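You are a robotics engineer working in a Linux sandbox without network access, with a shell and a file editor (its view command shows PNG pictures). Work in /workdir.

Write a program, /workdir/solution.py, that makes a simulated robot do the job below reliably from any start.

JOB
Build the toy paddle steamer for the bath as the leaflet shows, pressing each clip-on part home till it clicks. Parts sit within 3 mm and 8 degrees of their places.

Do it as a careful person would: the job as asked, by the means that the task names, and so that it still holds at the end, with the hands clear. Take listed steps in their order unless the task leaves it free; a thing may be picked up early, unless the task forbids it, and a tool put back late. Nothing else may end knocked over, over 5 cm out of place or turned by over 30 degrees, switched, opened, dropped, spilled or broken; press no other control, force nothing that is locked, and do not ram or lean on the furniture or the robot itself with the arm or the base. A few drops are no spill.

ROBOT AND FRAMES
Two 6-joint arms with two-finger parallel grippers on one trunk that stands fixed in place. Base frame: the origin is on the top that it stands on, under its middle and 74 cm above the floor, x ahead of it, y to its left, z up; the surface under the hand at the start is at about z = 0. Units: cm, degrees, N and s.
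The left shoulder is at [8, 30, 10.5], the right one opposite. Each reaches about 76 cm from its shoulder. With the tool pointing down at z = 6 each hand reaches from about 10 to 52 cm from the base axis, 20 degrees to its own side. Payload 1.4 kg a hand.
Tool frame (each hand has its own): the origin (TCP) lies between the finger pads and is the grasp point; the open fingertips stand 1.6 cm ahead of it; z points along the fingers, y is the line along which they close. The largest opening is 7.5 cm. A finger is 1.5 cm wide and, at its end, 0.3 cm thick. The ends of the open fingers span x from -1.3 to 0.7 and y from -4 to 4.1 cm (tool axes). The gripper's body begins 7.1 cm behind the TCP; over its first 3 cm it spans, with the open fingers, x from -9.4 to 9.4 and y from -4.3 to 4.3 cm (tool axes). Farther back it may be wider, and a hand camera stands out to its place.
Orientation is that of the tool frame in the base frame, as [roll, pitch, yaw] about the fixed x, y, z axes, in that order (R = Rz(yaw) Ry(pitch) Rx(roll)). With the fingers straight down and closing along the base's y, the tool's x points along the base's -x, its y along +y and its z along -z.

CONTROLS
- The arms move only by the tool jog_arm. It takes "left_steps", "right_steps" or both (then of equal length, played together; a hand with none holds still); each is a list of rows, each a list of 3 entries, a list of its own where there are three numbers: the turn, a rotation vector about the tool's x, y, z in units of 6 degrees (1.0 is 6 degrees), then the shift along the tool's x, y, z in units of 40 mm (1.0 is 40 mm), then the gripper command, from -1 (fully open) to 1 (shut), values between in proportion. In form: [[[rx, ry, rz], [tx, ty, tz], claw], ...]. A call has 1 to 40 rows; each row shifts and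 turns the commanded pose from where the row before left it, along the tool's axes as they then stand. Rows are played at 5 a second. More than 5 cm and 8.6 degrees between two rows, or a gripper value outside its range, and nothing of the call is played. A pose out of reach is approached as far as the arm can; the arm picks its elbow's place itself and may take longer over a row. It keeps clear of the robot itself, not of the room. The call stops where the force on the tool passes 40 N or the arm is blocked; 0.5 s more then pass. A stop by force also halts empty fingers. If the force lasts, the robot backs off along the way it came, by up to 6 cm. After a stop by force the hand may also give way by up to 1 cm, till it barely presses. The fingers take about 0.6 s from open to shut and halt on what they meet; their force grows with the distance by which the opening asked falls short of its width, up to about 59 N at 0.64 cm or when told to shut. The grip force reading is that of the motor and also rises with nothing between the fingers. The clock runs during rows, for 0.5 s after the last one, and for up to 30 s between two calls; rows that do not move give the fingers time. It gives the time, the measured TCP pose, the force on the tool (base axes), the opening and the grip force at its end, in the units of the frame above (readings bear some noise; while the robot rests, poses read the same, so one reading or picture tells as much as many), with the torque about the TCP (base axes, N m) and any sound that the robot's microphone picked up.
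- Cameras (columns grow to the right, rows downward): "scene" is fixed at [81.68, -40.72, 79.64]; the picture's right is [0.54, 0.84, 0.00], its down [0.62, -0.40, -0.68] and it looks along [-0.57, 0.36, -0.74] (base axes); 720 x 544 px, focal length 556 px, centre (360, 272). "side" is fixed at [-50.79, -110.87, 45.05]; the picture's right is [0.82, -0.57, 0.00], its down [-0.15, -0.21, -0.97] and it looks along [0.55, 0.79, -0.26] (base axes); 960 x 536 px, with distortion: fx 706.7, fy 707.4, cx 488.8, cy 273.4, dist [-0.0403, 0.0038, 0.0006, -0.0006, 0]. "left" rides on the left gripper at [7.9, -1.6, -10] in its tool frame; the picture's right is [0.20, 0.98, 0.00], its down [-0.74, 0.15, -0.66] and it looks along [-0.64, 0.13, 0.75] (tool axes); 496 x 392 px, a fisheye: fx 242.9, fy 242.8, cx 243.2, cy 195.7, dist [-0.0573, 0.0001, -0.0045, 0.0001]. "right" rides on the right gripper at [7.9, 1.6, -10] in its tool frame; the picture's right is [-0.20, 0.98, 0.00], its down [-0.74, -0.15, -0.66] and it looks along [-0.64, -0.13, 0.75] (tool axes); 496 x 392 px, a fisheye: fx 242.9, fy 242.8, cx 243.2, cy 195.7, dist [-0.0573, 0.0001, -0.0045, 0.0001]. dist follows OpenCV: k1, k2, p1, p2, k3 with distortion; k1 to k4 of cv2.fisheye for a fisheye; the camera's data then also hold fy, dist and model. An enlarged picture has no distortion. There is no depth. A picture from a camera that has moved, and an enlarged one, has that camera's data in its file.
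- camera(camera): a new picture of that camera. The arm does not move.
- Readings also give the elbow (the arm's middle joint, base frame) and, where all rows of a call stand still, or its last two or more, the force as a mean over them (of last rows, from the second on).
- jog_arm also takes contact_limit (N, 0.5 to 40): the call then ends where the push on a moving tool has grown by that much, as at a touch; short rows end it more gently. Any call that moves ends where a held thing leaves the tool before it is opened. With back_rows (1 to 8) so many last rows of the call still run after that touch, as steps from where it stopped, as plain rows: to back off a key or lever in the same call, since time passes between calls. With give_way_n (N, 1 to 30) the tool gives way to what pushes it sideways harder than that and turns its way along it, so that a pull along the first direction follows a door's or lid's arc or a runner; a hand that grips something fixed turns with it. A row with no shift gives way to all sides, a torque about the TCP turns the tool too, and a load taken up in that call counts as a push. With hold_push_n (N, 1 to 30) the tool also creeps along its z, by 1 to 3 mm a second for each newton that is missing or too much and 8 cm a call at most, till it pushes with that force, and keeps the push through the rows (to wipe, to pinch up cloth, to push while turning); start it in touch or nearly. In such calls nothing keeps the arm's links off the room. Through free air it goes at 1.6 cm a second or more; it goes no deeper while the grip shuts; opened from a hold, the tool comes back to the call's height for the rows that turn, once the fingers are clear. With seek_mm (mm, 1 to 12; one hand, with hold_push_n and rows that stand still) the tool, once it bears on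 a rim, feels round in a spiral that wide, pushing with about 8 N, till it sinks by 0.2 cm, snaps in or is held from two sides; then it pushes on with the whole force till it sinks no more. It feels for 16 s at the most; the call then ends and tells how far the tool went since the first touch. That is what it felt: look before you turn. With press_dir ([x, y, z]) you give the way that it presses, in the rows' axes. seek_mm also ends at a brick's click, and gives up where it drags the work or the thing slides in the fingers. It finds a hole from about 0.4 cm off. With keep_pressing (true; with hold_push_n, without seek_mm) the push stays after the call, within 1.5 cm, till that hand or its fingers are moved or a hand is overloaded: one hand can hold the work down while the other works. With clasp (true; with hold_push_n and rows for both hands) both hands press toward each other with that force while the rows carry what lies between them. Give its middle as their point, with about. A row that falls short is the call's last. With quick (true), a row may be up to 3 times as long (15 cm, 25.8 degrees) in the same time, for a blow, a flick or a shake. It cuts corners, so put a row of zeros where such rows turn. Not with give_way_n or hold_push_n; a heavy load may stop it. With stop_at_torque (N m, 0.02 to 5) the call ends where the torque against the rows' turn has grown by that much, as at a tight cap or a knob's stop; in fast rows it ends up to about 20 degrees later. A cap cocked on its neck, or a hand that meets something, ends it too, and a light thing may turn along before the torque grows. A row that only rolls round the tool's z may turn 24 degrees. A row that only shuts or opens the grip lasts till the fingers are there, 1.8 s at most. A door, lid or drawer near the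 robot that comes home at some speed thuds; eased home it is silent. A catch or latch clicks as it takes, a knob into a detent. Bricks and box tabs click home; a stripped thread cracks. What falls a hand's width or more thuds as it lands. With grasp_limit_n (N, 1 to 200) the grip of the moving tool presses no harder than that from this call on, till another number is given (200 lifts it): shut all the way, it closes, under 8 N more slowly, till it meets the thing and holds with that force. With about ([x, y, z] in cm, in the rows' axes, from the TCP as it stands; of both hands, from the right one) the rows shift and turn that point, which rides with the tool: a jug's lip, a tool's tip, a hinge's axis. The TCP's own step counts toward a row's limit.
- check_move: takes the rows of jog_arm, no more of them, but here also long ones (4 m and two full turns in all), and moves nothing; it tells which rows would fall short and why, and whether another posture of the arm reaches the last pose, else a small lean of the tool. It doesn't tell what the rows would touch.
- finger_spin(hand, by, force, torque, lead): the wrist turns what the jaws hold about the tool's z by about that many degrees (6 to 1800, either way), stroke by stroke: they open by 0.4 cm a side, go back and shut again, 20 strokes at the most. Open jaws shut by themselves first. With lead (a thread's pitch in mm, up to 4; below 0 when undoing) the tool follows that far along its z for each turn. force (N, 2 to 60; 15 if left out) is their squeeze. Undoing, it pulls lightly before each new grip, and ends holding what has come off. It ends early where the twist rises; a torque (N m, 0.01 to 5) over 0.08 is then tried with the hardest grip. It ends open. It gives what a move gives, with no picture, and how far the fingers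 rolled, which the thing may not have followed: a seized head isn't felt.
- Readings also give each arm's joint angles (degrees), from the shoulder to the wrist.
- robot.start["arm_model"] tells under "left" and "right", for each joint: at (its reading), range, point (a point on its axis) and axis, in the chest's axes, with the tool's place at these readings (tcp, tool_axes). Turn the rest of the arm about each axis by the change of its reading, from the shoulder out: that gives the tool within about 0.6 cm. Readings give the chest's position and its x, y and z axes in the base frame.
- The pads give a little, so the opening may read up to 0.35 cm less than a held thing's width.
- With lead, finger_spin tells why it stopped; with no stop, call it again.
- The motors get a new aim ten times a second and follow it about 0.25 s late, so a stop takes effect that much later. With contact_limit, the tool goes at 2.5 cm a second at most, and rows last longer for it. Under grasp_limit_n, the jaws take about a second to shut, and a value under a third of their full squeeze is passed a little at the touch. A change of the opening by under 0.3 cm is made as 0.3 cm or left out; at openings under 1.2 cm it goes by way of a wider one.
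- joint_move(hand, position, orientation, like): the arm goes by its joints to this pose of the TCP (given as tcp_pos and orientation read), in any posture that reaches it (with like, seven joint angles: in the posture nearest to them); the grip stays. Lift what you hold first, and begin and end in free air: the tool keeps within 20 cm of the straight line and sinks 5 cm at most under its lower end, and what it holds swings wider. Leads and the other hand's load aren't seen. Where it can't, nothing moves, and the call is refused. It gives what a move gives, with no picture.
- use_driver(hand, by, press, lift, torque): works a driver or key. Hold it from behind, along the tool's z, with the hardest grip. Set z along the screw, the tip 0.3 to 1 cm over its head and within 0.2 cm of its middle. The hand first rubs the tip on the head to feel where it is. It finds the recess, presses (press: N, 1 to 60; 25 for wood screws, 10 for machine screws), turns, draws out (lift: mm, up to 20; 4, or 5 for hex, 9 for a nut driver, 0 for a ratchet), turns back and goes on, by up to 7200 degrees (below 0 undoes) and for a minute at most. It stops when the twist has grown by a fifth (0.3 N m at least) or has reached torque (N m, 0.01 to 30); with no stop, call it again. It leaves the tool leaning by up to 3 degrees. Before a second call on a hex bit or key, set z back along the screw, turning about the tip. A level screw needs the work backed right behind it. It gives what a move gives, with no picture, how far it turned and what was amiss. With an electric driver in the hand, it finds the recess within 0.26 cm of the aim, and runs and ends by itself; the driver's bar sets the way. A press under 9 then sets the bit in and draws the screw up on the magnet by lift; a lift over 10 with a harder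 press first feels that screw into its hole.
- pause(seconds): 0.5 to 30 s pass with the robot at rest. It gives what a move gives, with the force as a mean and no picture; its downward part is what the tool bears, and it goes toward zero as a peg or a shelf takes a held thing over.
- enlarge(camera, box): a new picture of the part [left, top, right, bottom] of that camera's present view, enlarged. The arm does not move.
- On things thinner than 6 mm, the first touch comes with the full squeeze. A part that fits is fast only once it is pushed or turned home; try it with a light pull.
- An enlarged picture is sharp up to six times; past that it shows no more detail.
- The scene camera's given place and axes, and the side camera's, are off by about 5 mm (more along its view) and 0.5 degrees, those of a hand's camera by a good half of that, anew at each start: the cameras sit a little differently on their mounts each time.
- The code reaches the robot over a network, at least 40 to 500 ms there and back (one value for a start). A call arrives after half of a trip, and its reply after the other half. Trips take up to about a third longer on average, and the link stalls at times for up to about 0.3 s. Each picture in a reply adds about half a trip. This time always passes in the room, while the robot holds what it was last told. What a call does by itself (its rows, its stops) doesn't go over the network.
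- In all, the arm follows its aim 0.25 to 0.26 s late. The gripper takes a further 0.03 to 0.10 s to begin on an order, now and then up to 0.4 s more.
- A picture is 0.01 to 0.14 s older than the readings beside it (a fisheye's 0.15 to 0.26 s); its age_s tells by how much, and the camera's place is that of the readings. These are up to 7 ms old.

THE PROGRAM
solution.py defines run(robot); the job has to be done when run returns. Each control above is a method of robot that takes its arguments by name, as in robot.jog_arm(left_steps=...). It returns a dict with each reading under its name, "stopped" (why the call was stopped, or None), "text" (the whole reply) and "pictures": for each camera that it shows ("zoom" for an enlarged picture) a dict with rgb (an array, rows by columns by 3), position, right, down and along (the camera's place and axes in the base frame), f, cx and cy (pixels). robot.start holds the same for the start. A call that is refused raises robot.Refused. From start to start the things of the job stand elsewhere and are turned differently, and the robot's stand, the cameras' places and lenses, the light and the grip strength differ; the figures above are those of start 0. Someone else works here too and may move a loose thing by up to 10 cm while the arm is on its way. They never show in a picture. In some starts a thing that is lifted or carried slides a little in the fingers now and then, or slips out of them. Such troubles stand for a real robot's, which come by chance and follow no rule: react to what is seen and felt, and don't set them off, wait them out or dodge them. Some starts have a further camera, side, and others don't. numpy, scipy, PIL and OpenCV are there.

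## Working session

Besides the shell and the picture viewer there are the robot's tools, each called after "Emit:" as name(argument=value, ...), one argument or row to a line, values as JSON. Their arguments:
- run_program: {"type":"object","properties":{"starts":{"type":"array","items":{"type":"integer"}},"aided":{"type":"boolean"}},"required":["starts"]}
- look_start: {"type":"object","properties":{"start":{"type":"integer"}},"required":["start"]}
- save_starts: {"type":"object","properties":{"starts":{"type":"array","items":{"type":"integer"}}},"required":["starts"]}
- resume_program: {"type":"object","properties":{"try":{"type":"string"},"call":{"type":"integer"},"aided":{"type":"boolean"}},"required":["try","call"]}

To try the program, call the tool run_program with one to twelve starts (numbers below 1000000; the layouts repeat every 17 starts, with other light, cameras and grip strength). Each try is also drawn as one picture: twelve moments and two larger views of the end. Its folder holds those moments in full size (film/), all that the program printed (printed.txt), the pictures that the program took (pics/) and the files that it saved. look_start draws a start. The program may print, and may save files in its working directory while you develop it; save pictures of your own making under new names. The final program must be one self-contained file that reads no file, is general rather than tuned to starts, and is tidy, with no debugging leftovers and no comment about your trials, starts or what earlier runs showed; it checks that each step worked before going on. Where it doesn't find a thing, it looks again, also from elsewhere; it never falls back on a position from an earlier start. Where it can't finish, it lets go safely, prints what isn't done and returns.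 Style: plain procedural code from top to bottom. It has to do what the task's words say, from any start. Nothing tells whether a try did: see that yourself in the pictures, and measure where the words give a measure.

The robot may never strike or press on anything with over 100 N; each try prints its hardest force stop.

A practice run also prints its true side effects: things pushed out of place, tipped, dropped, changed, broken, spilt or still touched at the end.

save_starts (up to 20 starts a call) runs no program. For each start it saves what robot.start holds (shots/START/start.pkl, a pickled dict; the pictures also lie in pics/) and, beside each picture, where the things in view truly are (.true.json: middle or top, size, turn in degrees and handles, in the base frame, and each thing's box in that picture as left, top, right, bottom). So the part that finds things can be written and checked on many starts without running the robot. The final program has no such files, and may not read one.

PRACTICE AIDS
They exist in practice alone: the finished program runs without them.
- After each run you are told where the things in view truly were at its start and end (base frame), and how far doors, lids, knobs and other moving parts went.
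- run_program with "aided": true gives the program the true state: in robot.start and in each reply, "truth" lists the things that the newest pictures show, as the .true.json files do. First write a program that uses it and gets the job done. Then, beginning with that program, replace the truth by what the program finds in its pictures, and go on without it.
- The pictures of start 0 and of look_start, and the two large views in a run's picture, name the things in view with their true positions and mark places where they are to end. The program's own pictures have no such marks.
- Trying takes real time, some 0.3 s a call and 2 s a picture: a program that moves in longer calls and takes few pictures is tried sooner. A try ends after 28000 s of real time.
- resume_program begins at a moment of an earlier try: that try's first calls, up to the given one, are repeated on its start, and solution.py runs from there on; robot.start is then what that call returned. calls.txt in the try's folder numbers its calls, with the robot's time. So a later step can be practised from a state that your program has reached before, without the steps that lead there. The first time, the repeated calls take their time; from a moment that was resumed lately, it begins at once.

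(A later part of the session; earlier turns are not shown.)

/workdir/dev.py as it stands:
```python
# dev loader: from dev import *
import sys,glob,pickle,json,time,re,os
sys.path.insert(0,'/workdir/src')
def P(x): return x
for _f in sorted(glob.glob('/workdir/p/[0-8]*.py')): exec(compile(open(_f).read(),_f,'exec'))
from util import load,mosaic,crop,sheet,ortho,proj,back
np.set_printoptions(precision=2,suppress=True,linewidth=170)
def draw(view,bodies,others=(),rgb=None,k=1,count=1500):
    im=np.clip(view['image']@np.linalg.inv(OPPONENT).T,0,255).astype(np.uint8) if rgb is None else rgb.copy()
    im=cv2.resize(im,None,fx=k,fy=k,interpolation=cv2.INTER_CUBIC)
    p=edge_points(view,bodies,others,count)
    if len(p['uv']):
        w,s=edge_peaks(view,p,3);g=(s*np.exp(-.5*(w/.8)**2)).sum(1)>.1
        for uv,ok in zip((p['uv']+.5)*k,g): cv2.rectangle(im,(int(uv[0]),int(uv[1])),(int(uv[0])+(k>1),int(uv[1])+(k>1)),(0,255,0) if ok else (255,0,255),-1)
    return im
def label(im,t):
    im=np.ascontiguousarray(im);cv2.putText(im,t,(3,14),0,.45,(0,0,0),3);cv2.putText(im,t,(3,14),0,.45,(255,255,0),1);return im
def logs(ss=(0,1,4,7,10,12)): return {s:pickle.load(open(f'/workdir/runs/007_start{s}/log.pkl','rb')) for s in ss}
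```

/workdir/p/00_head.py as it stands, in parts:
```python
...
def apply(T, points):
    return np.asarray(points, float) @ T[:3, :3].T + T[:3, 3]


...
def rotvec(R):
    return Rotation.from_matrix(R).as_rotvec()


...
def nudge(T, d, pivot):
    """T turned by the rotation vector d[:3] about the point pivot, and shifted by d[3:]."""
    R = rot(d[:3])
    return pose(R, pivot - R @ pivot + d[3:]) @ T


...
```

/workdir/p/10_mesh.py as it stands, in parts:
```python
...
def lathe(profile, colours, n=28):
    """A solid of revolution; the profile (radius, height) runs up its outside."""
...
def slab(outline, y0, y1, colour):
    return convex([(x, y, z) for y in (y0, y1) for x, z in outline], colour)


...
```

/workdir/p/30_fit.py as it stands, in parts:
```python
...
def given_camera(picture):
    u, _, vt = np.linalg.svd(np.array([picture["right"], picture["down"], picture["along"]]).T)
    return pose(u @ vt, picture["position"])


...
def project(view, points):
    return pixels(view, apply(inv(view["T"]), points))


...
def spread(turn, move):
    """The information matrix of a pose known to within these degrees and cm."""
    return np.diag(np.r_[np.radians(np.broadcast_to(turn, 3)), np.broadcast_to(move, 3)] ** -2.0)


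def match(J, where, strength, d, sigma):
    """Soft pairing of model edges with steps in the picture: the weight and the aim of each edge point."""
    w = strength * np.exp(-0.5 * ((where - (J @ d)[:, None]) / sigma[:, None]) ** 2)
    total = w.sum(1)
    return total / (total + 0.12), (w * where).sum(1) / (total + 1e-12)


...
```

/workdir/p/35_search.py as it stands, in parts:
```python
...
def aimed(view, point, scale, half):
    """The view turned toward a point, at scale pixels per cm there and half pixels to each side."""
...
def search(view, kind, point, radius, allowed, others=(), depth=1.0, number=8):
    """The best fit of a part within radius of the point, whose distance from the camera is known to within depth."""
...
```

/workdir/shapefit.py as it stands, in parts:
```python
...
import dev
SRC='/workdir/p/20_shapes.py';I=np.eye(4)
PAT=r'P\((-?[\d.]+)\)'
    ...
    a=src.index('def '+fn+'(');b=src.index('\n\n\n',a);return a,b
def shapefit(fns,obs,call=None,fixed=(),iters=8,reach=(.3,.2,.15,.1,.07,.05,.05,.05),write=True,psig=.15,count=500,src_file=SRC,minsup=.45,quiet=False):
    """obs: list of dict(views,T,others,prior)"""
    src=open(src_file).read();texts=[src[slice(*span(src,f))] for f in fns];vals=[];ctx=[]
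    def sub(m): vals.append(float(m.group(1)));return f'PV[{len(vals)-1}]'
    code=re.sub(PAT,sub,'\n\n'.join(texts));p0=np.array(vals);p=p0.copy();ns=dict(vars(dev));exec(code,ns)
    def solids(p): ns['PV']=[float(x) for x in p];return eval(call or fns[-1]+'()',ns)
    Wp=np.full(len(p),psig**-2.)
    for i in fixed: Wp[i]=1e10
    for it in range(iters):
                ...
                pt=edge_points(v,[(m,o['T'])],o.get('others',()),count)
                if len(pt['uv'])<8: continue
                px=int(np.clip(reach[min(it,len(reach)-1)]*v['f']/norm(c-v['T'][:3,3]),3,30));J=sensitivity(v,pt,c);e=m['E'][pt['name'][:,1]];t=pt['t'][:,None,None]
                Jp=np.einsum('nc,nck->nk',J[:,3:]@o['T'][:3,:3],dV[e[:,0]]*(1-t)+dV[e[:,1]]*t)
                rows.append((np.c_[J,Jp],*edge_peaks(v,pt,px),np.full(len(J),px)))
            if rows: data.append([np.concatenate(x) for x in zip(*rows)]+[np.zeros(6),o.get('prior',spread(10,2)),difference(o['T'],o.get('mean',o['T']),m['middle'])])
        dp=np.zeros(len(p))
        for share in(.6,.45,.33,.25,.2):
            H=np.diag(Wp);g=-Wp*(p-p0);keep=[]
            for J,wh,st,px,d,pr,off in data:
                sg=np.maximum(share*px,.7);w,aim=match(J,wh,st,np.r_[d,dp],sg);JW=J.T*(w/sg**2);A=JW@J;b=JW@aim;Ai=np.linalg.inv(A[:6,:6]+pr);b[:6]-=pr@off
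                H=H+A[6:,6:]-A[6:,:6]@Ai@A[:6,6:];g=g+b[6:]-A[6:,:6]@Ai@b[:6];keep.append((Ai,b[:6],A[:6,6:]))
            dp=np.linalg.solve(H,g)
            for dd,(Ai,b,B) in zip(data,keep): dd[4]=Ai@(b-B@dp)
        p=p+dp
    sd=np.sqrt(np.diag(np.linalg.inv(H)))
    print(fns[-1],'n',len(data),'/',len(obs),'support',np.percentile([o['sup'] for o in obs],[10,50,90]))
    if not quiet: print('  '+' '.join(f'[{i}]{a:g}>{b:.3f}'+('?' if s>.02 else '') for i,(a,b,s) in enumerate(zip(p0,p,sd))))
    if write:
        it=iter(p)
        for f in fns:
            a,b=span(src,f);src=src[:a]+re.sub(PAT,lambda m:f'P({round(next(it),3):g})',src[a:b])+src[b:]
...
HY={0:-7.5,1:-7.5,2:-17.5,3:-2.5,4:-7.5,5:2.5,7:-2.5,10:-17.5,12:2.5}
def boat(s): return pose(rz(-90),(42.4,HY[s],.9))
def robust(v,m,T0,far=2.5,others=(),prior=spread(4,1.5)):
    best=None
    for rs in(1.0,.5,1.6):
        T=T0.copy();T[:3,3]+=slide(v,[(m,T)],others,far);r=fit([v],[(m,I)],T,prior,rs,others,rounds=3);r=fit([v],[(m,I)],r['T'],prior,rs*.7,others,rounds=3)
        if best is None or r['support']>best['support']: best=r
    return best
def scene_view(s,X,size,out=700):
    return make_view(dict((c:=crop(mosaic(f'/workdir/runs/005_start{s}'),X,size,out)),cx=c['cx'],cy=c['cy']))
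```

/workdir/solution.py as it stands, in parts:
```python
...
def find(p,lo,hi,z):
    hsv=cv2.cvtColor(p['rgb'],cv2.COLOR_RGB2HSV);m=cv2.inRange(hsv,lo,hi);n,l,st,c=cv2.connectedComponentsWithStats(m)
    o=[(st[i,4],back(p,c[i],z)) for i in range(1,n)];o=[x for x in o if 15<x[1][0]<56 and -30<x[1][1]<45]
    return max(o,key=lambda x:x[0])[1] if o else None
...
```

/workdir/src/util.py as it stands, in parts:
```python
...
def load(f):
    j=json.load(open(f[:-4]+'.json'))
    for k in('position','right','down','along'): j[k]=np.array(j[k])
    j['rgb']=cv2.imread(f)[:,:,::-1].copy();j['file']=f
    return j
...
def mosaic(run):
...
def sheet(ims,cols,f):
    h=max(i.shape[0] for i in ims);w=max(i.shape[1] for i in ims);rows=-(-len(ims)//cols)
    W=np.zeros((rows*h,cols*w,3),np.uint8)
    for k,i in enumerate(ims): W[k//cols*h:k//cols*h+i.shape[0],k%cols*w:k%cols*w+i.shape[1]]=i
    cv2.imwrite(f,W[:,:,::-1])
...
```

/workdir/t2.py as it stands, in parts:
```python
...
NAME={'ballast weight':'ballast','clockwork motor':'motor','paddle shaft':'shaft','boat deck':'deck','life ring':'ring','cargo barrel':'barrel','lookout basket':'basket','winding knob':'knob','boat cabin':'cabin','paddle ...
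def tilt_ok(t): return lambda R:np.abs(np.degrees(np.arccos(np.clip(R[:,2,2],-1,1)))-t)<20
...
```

View /workdir/v/leaf.jpg

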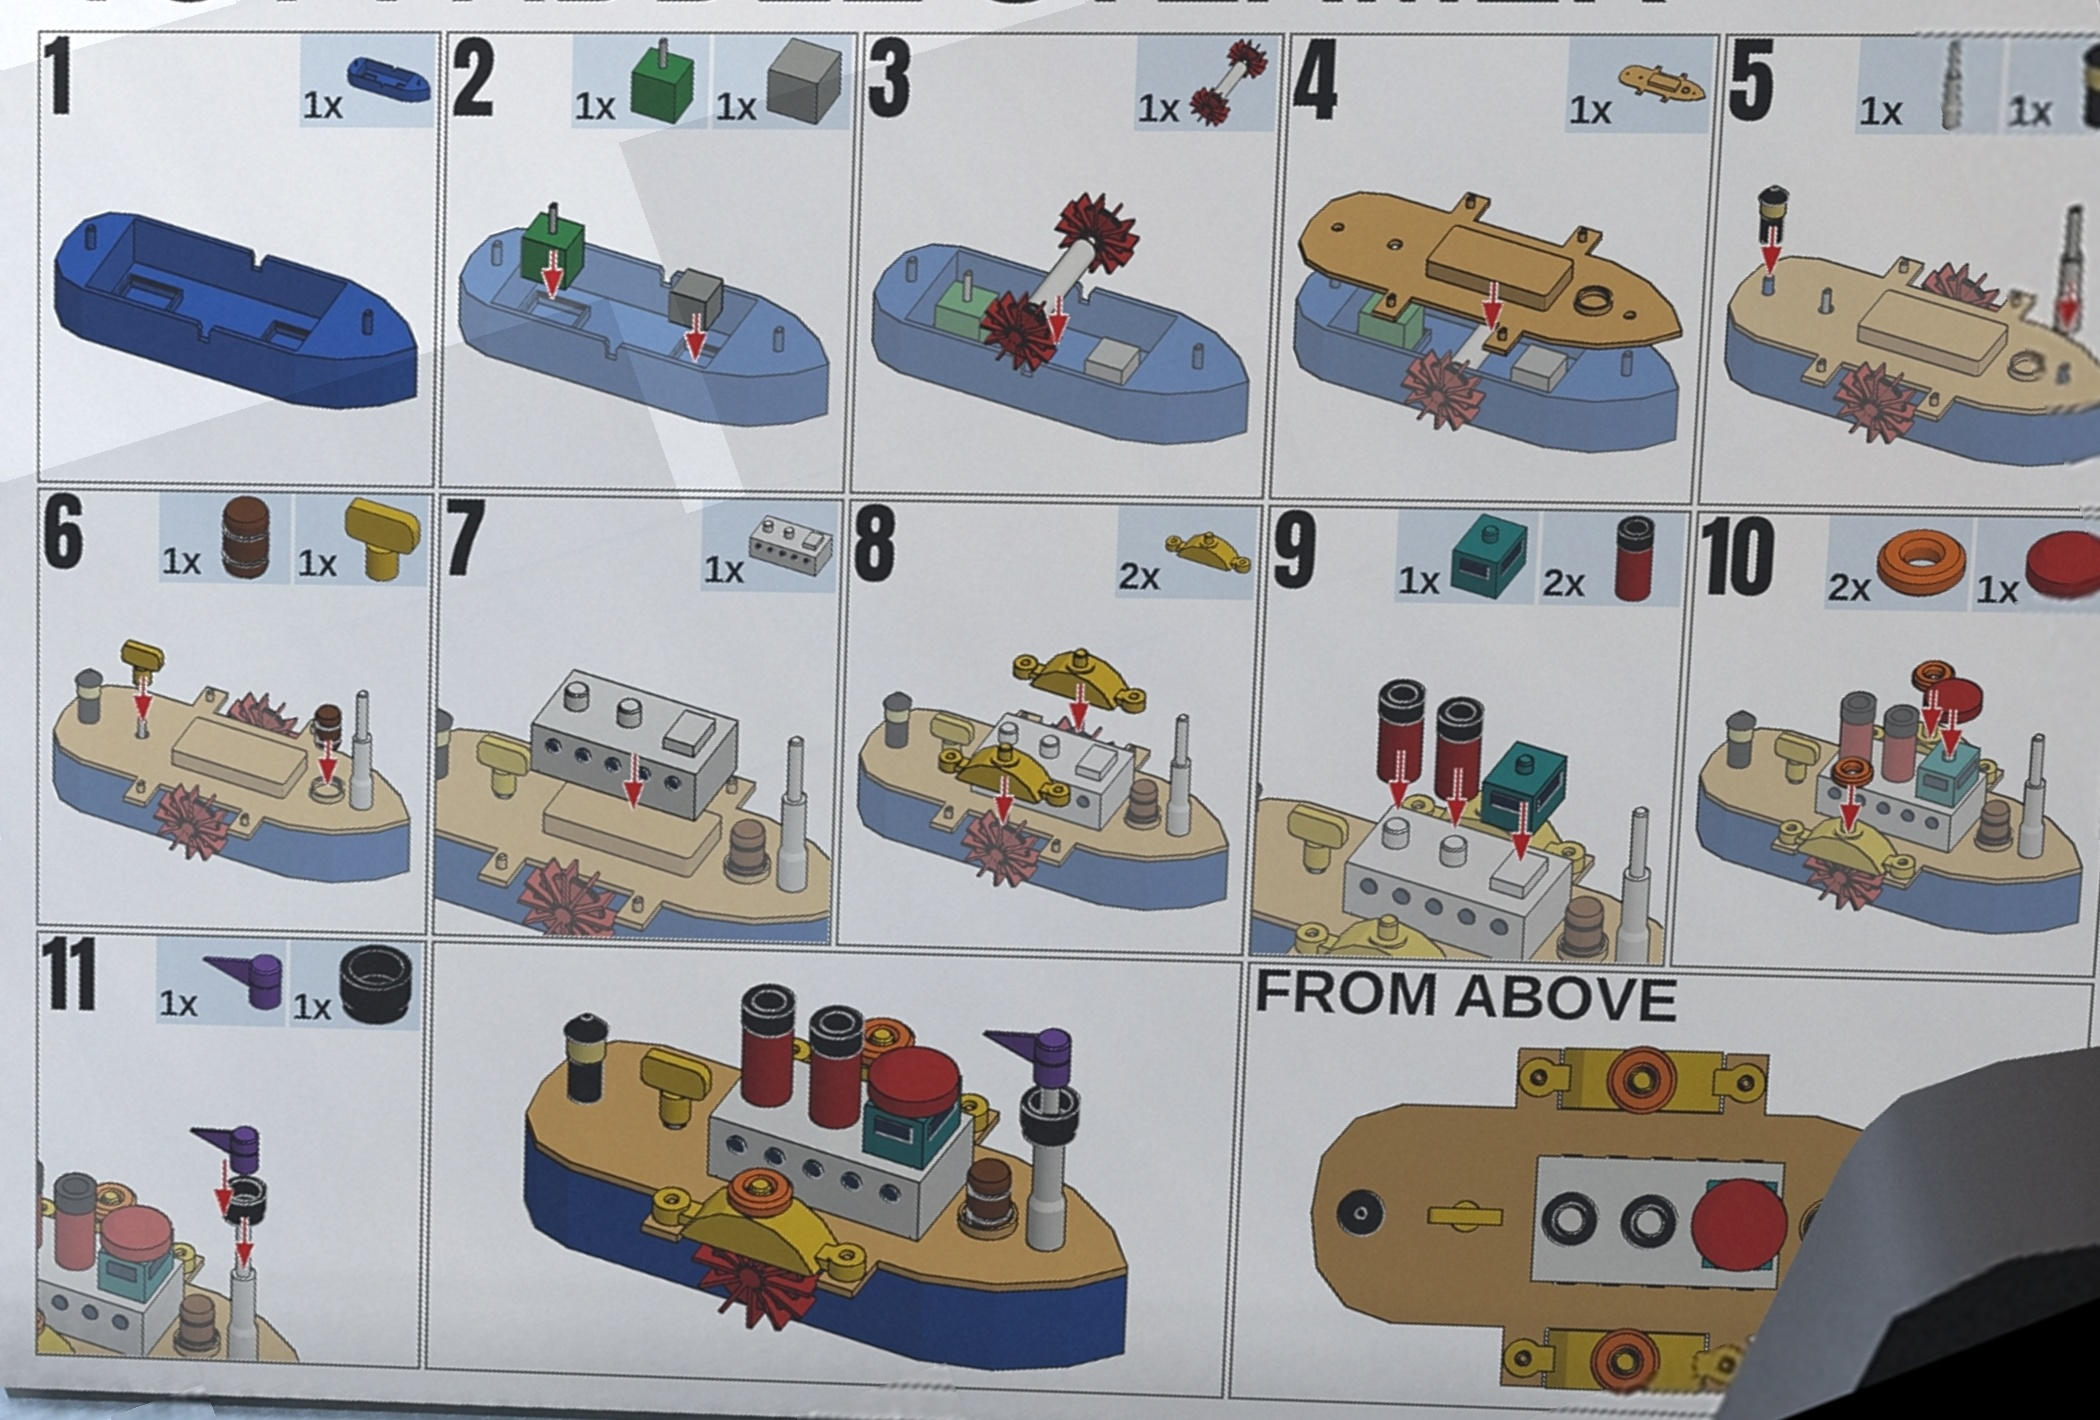

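View /workdir/start0/pics/000_scene.png

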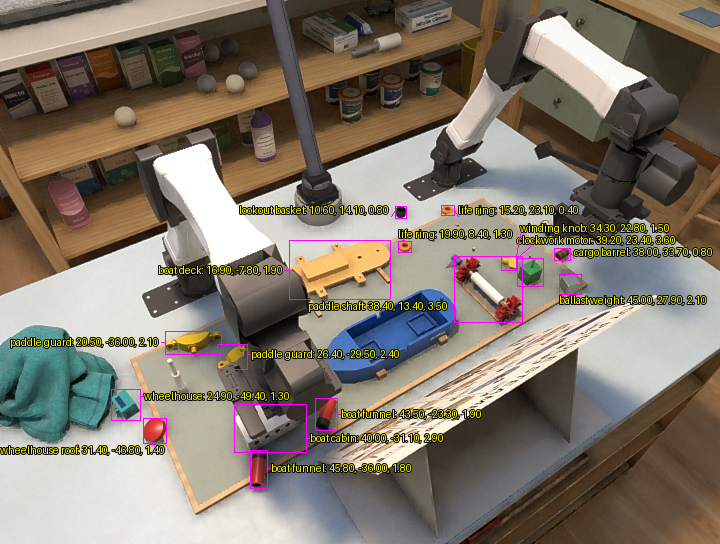

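```bash
cd /workdir; python -c "
import json,glob,collections
d=collections.defaultdict(set)
for f in glob.glob('shots/*/pics/*scene*.true.json'):
    j=json.load(open(f))
    j=j if isinstance(j,list) else j.get('things',j)
    for o in j: d[o['name']].add(tuple(o['size']))
for k,v in d.items(): print(k,sorted(v)[:6],len(v))
print(j[0]); print(j[3])
"; ls runs; ls shots/0 shots/0/pics
```

```text
ballast weight [(2.6, 2.6, 2.4)] 1
clockwork motor [(3.2, 2.8, 5.4)] 1
paddle shaft [(5.2, 12.4, 5.2)] 1
boat deck [(25.4, 13.2, 1.6)] 1
life ring [(2.6, 2.6, 0.8)] 1
cargo barrel [(1.7, 1.7, 2.6)] 1
lookout basket [(2.3, 2.3, 1.5)] 1
winding knob [(2.8, 1.2, 2.8)] 1
boat cabin [(9.3, 4.9, 4.0)] 1
paddle guard [(9.3, 2.3, 3.0)] 1
boat funnel [(2.1, 2.1, 4.6)] 1
wheelhouse [(2.6, 3.4, 3.0)] 1
wheelhouse roof [(3.6, 3.6, 1.5)] 1
boat mast [(1.5, 1.5, 9.2)] 1
{'name': 'ballast weight', 'centre': [53.1, 30.9, 1.6], 'size': [2.6, 2.6, 2.4], 'yaw': 6.0, 'tilt': 21, 'foot_top_z': [0.0, 3.2], 'box': [178, 323, 201, 344]}
{'name': 'boat deck', 'centre': [28.6, -7.5, 2.5], 'size': [25.4, 13.2, 1.6], 'yaw': -90.0, 'tilt': 0, 'foot_top_z': [1.7, 3.3], 'box': [376, 235, 459, 316]}
002_start3
003_start5
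004_start5
005_start2
005_start3
005_start4
005_start7
006_start4
007_start0
007_start1
007_start10
007_start12
007_start4
007_start7
shots/0:
pics
start.pkl

shots/0/pics:
000_left.json
000_left.png
000_left.true.json
000_right.json
000_right.png
000_right.true.json
000_scene.json
000_scene.png
000_scene.true.json
000_side.json
000_side.png
000_side.true.json
```

```bash
cd /workdir; python - <<'E'
import re
s=open('shapefit.py').read()
s=s.replace("minsup=.45,quiet=False):","minsup=.45,quiet=False,size=None):")
s=s.replace("H=np.diag(Wp);g=-Wp*(p-p0);keep=[]\n","""H=np.diag(Wp);g=-Wp*(p-p0);keep=[]
            if size is not None:
                for ax in range(3):
                    if size[ax]:
                        hi,lo=m['V'][:,ax].argmax(),m['V'][:,ax].argmin();j=dV[hi,ax]-dV[lo,ax];H=H+np.outer(j,j)/.02**2;g=g+j*(size[ax]-np.ptp(m['V'][:,ax]))/.02**2
""")
s+='''
SIZE=dict(ballast=(2.6,2.6,2.4),motor=(3.2,2.8,5.4),shaft=(5.2,12.4,5.2),deck=(25.4,13.2,1.6),ring=(2.6,2.6,.8),barrel=(1.7,1.7,2.6),basket=(2.3,2.3,1.5),knob=(2.8,1.2,2.8),cabin=(9.3,4.9,4.),guard=(9.3,2.3,3.),funnel=(2.1,2.1,4.6),wheelhouse=(2.6,3.4,3.),roof=(3.6,3.6,1.5),mast=(1.5,1.5,9.2))
def handobs(k,minscore=.4):
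    o=[x for x in pickle.load(open('/workdir/v/handobs.pkl','rb'))[k] if x['score']>minscore]
    for x in o: x['views'][0]['image']=x['views'][0]['image'].astype(np.float32)
    return o
def gallery(k,m,obs,n=4,half=235,raw=True):
    ims=[]
    for x in sorted(obs,key=lambda x:-x.get('sup',x['score']))[:: max(1,len(obs)//n)][:n]:
        a=aimed(x['views'][0],apply(x['T'],m['middle']),.95*half/m['radius'],half);ims.append(label(draw(a,[(m,x['T'])],count=250),k+' %.2f'%x.get('sup',0)))
    return ims
'''
open('shapefit.py','w').write(s)
E
cp p/20_shapes.py v/20_shapes_0.py
cat > t3.py <<'E'
from shapefit import *
ims=[]
for k in sys.argv[1:]:
    o=handobs(k);m=shapefit([k+'_shape'],o,size=SIZE.get(k),minsup=.4,reach=(.2,.15,.1,.07,.05,.05),iters=6);ims+=gallery(k,m,o)
sheet(ims,4,'v/a.jpg')
E
time python t3.py motor ballast barrel knob
```

```text
motor_shape n 9 / 9 support [0.58 0.74 0.81]
  [0]1.6>1.501 [1]1.4>1.280 [2]3>3.000 [3]0.09>-0.106 [4]0.25>0.258 [5]5.4>5.284
ballast_shape n 12 / 12 support [0.69 0.72 0.76]
  [0]1.3>1.301 [1]2.4>2.395 [2]0.06>0.001
barrel_shape n 12 / 12 support [0.76 0.81 0.83]
  [0]0.85>0.853 [1]0.76>0.759 [2]2.6>2.582 [3]0.65>0.595 [4]0.2>0.194 [5]0.3>0.308
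knob_shape n 12 / 12 support [0.8  0.83 0.85]
  [0]0.6>0.601 [1]1.4>1.378 [2]2.8>2.802 [3]1.4>1.397 [4]0.3>0.271 [5]0.4>0.421 [6]0.32>0.364
real	0m5.061s
user	0m4.068s
sys	0m0.851s
```

View /workdir/v/a.jpg

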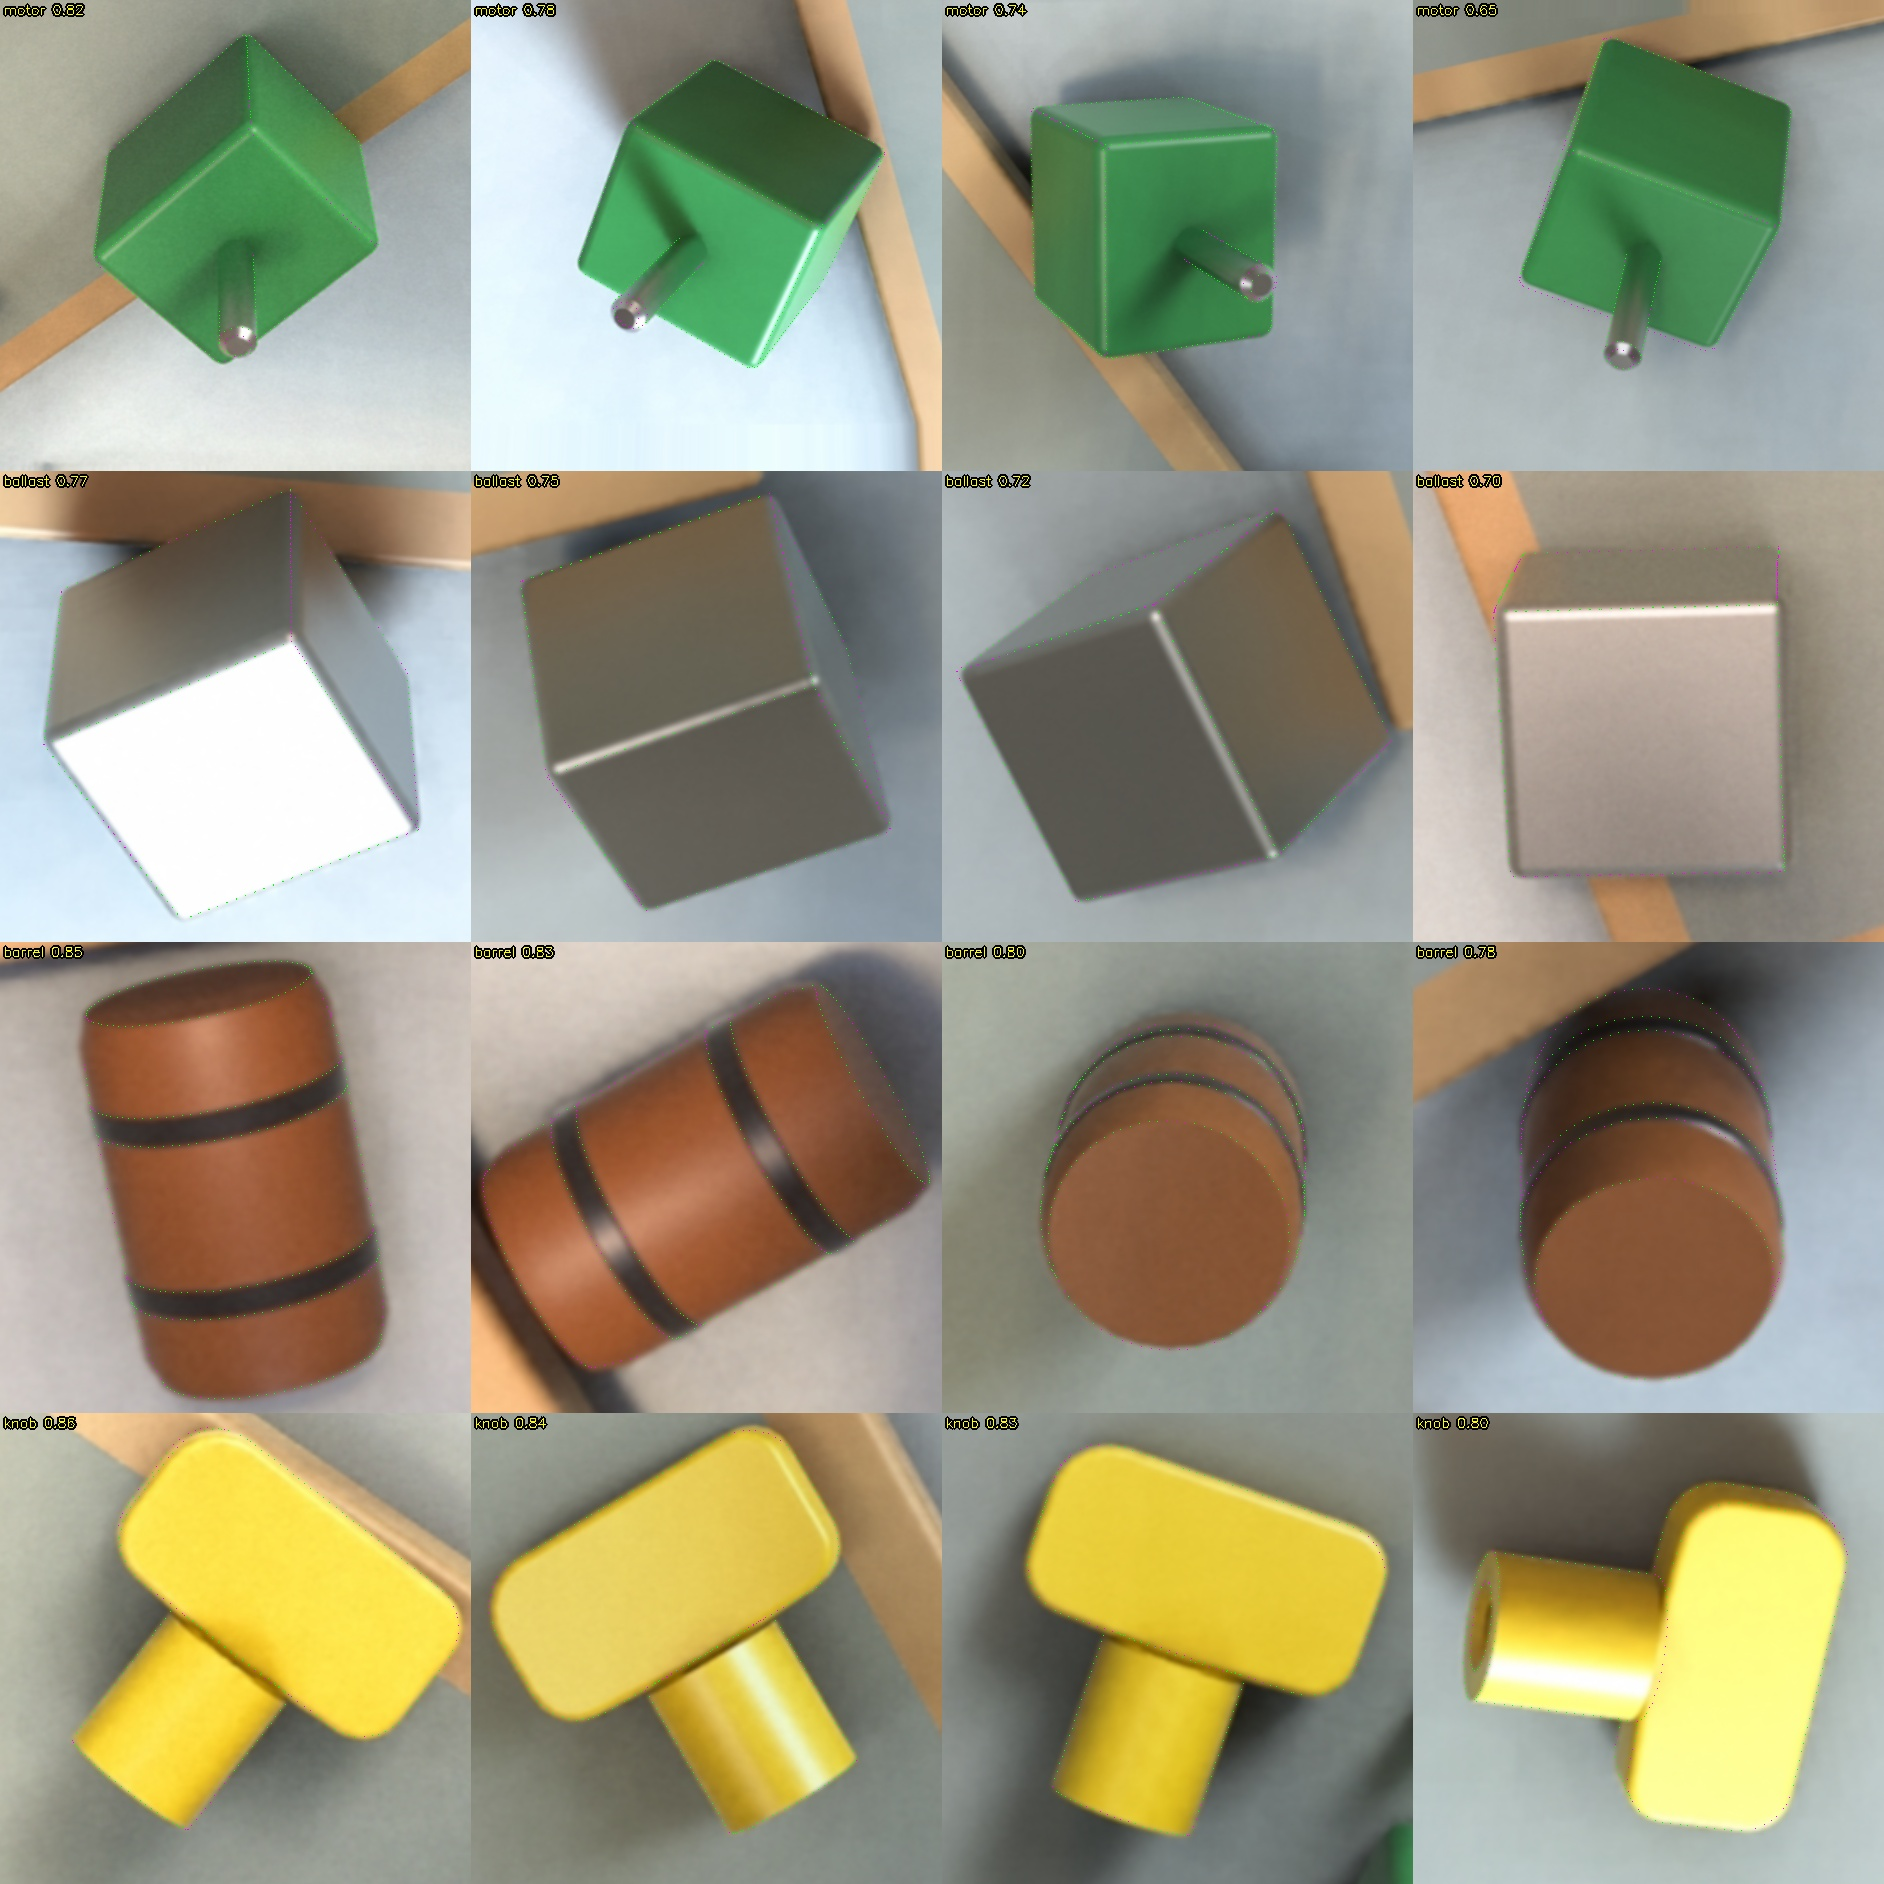

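```bash
cd /workdir; cat > rep.py <<'E'
import re
def setfn(text,file='/workdir/p/20_shapes.py'):
    s=open(file).read()
    for t in re.split(r'\n\n\n(?=def )',text.strip('\n')):
        fn=re.match(r'def (\w+)\(',t).group(1);m=re.search(r'^def '+fn+r'\(',s,re.M)
        if m is None: s=s.rstrip('\n')+'\n\n\n'+t+'\n\n\n';continue
        a=m.start();b=s.find('\n\n\n',a);b=len(s.rstrip('\n')) if b<0 else b
        s=s[:a]+t+s[b:]
    open(file,'w').write(s.rstrip('\n')+'\n\n\n')
def sub(file,a,b,n=1):
    file='/workdir/'+file;s=open(file).read();assert s.count(a)>=1,('missing',a);assert n==0 or s.count(a)==n,(s.count(a),a);open(file,'w').write(s.replace(a,b))
E
python - <<'E'
from rep import *
setfn('''
def motor_shape():
    a, b, top = 1.6, 1.4, P(3.0)
    return [box(-a, a, -b, b, 0, top, "green", 0.09), pin(0, 0, P(0.26), top, 5.4, "steel", 0.12)]


def ballast_shape():
    return [box(-1.29, 1.29, -1.29, 1.29, 0, 2.385, "steel")]
''')
E
python t3.py motor lantern flag guard cabin
```

```text
motor_shape n 9 / 9 support [0.64 0.67 0.74]
  [0]3>3.184 [1]0.26>0.255
lantern_shape n 5 / 5 support [0.87 0.87 0.88]
  [0]0.7>0.608 [1]0.75>0.699 [2]0.88>0.754 [3]1.9>1.910? [4]2.8>2.925? [5]3.6>3.546? [6]0.15>0.141
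flag_shape n 4 / 4 support [0.72 0.76 0.81]
  [0]0.7>0.765 [1]2.2>2.304? [2]0.4>0.774 [3]0.15>0.191 [4]0.15>0.487 [5]0.6>0.551 [6]2>2.068? [7]-3.2>-3.330? [8]1.3>1.299?
guard_shape n 23 / 23 support [0.72 0.79 0.82]
  [0]3>2.811 [1]1.15>1.161 [2]3.83>3.926 [3]0.8>0.753 [4]0.3>0.292 [5]0.9>0.785 [6]2.9>3.024 [7]0.4>0.176 [8]2>2.280 [9]1.3>1.162 [10]1.05>1.223 [11]1.8>1.819 [12]1.97>2.056 [13]0.9>0.901 [14]2.05>2.094 [15]0.45>0.443 [16]3>2.991 [17]0.6>0.573
cabin_shape n 12 / 12 support [0.6  0.71 0.74]
  [0]4.65>4.657 [1]2.4>2.438 [2]3.1>2.852 [3]0.55>0.595 [4]0.9>1.088 [5]1.35>1.214 [6]1.7>1.707 [7]2>1.751 [8]0.38>0.347 [9]1.9>2.156 [10]3.8>3.876 [11]0.6>0.787 [12]-3.3>-3.322 [13]-0.4>-0.337
```

View /workdir/v/a.jpg

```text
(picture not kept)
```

```bash
cd /workdir; python - <<'E'
from rep import *
setfn('''
def flag_shape():
    r, top, hole, seam, edge = P(0.75), P(2.2), P(0.46), P(1.28), P(0.12)
    return [lathe([(0, 1.2), (0.4, 1.2), (0.4, 0.08), (hole, 0), (r, 0), (r, seam - 0.03), (r, seam + 0.03),
                   (r, top - edge), (r - P(0.2), top), (0, top)], ["purple"] * 5 + ["none"] + ["purple"] * 3),
            slab([(0.1 - r, P(0.55)), (0.1 - r, P(2.0)), (P(-3.25), P(1.28))], -0.04, 0.04, "purple")]


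def motor_shape():
    a, b, top = 1.6, 1.4, 3.2
    return [box(-a, a, -b, b, 0, top, "green", 0.09), pin(0, 0, 0.25, top, 5.4, "steel", 0.12)]
''')
E
cat > t4.py <<'E'
from shapefit import *
from t2 import NAME,tilt_ok
from scipy.optimize import least_squares
out={};cams={}
for s in (2,3,4,7):
    truth=json.load(open(f'runs/005_start{s}/truth.json'));truth=truth if isinstance(truth,list) else truth['truth']
    P_=mosaic(f'/workdir/runs/005_start{s}');C=given_camera(P_);L=[]
    for o in truth:
        k=NAME[o['name']];m=SHAPES[k];X=np.array(o['centre']);v=scene_view(s,X,2*m['radius']+4,int((2*m['radius']+4)*42))
        al=tilt_ok(o['tilt']) if k!='shaft' else (lambda R:np.abs(R[:,2,1])<.3)
        r=search(v,k,X,1.6,al,depth=.5)
        if r['score']>.4: L.append((k,v,r,X,o))
    def res(d):
        T=nudge(C,d,C[:3,3]);return np.concatenate([(project(dict(v,T=T),X)-project(v,apply(r['T'],SHAPES[k]['middle'])))/42 for k,v,r,X,o in L]+[d[3:]*.05])
    f=least_squares(res,np.zeros(6),loss='soft_l1',f_scale=.05);T=nudge(C,f.x,C[:3,3]);cams[s]=T
    print(s,len(L),len(truth),np.degrees(f.x[:3]),f.x[3:],'rms',np.sqrt(np.mean(res(f.x)**2)))
    for k,v,r,X,o in L:
        v['T']=T;M=T@inv(C)@r['T'];M[:3,3]+=X-apply(M,SHAPES[k]['middle'])
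        out.setdefault(k,[]).append(dict(views=[v],T=M,mean=M.copy(),prior=spread(10,.08),score=r['score'],s=s))
pickle.dump((out,cams),open('v/sceneobs.pkl','wb'))
hull=SHAPES['hull']
for s in cams:
    v=scene_view(s,(42.4,HY[s],3),28,1100);v['T']=cams[s];r=robust(v,hull,boat(s));T=r['T'];c=v['T'][:3,3];k=(.9-c[2])/(T[2,3]-c[2])
    print(s,'scale',k,'at',c+k*(T[:3,3]-c),np.degrees(rotvec(T[:3,:3]@rz(90))),r['support'])
E
python t4.py
```

```text
2 13 16 [-0.18 -0.21  0.18] [-0.15 -0.13 -0.09] rms 0.03168755663546379
3 11 16 [ 0.41 -0.13 -0.43] [ 0.34 -0.07  0.94] rms 0.20739049882151958
4 11 16 [ 0.14 -0.61 -0.02] [ 0.35  0.27 -0.66] rms 0.05415310823075681
7 12 16 [ 0.01 -0.3  -0.13] [-0.14  0.41  0.29] rms 0.0570586161717607
2 scale 1.0183334799894168 at [ 42.35 -17.62   0.9 ] [-0.12  0.04  0.11] 0.808756946774915
3 scale 1.0178208755767542 at [42.46 -2.6   0.9 ] [0.06 0.33 0.07] 0.7934074310559465
4 scale 1.0130309038147187 at [42.46 -7.9   0.9 ] [-1.04 -0.38 -1.22] 0.4292416451869575
7 scale 1.01768185542881 at [42.43 -2.68  0.9 ] [-0.07 -0.04 -0.08] 0.7641686913103359
```

```bash
cd /workdir; cat > t3.py <<'E'
from shapefit import *
ims=[];SO=pickle.load(open('v/sceneobs.pkl','rb'))[0]
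for k in sys.argv[1:]:
    o=handobs(k);so=SO.get(k,[]);m=shapefit([k+'_shape'],o+so,size=SIZE.get(k),minsup=.4,reach=(.3,.2,.15,.1,.07,.05,.05),iters=7,count=1000 if k in('deck','shaft') else 500)
    if k=='deck': ims+=gallery(k,m,o,2,470)+gallery(k,m,so,2,470)
    else: ims+=gallery(k,m,o,3,190)+gallery(k,m,so,2,190)
sheet(ims,2 if k=='deck' else 5,'v/a.jpg')
E
sed -i 's/count=250),k+/count=int(half*2.5)),k+/' shapefit.py; python t3.py deck; python t3.py deck
```

```text
deck_shape n 13 / 13 support [0.84 0.86 0.87]
  [0]0.4>0.026 [1]4.25>4.237 [2]-12.41>-12.440 [3]2.2>2.157 [4]-11.24>-11.227 [5]3.7>3.656 [6]-9.44>-9.477 [7]5.94>5.849 [8]8.7>8.717 [9]3.45>3.446 [10]11.14>11.211 [11]1.9>1.849 [12]0.8>0.781 [13]6.6>6.469 [14]5.4>5.380 [15]0.23>0.201 [16]0.7>0.684 [17]-4.44>-4.423 [18]3.2>3.230 [19]-4.04>-3.801 [20]4.33>4.337 [21]1.95>1.926 [22]1.15>1.027 [23]0.95>1.035 [24]0.55>0.185 [25]1.18>1.167 [26]6.64>6.736 [27]0.34>0.329 [28]-10.85>-10.844 [29]-6.93>-6.902 [30]0.43>0.411 [31]9.17>9.210
deck_shape n 13 / 13 support [0.84 0.86 0.87]
  [0]0.026>0.025 [1]4.237>4.238 [2]-12.44>-12.440 [3]2.157>2.157 [4]-11.227>-11.227 [5]3.656>3.656 [6]-9.477>-9.480 [7]5.849>5.849 [8]8.717>8.720 [9]3.446>3.446 [10]11.211>11.215 [11]1.849>1.848 [12]0.781>0.781 [13]6.469>6.470 [14]5.38>5.381 [15]0.201>0.202 [16]0.684>0.669 [17]-4.423>-4.422 [18]3.23>3.230 [19]-3.801>-3.801 [20]4.337>4.337 [21]1.926>1.926 [22]1.027>1.023 [23]1.035>1.036 [24]0.185>0.177 [25]1.167>1.168 [26]6.736>6.740 [27]0.329>0.328 [28]-10.844>-10.845 [29]-6.902>-6.901 [30]0.411>0.410 [31]9.21>9.211
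```

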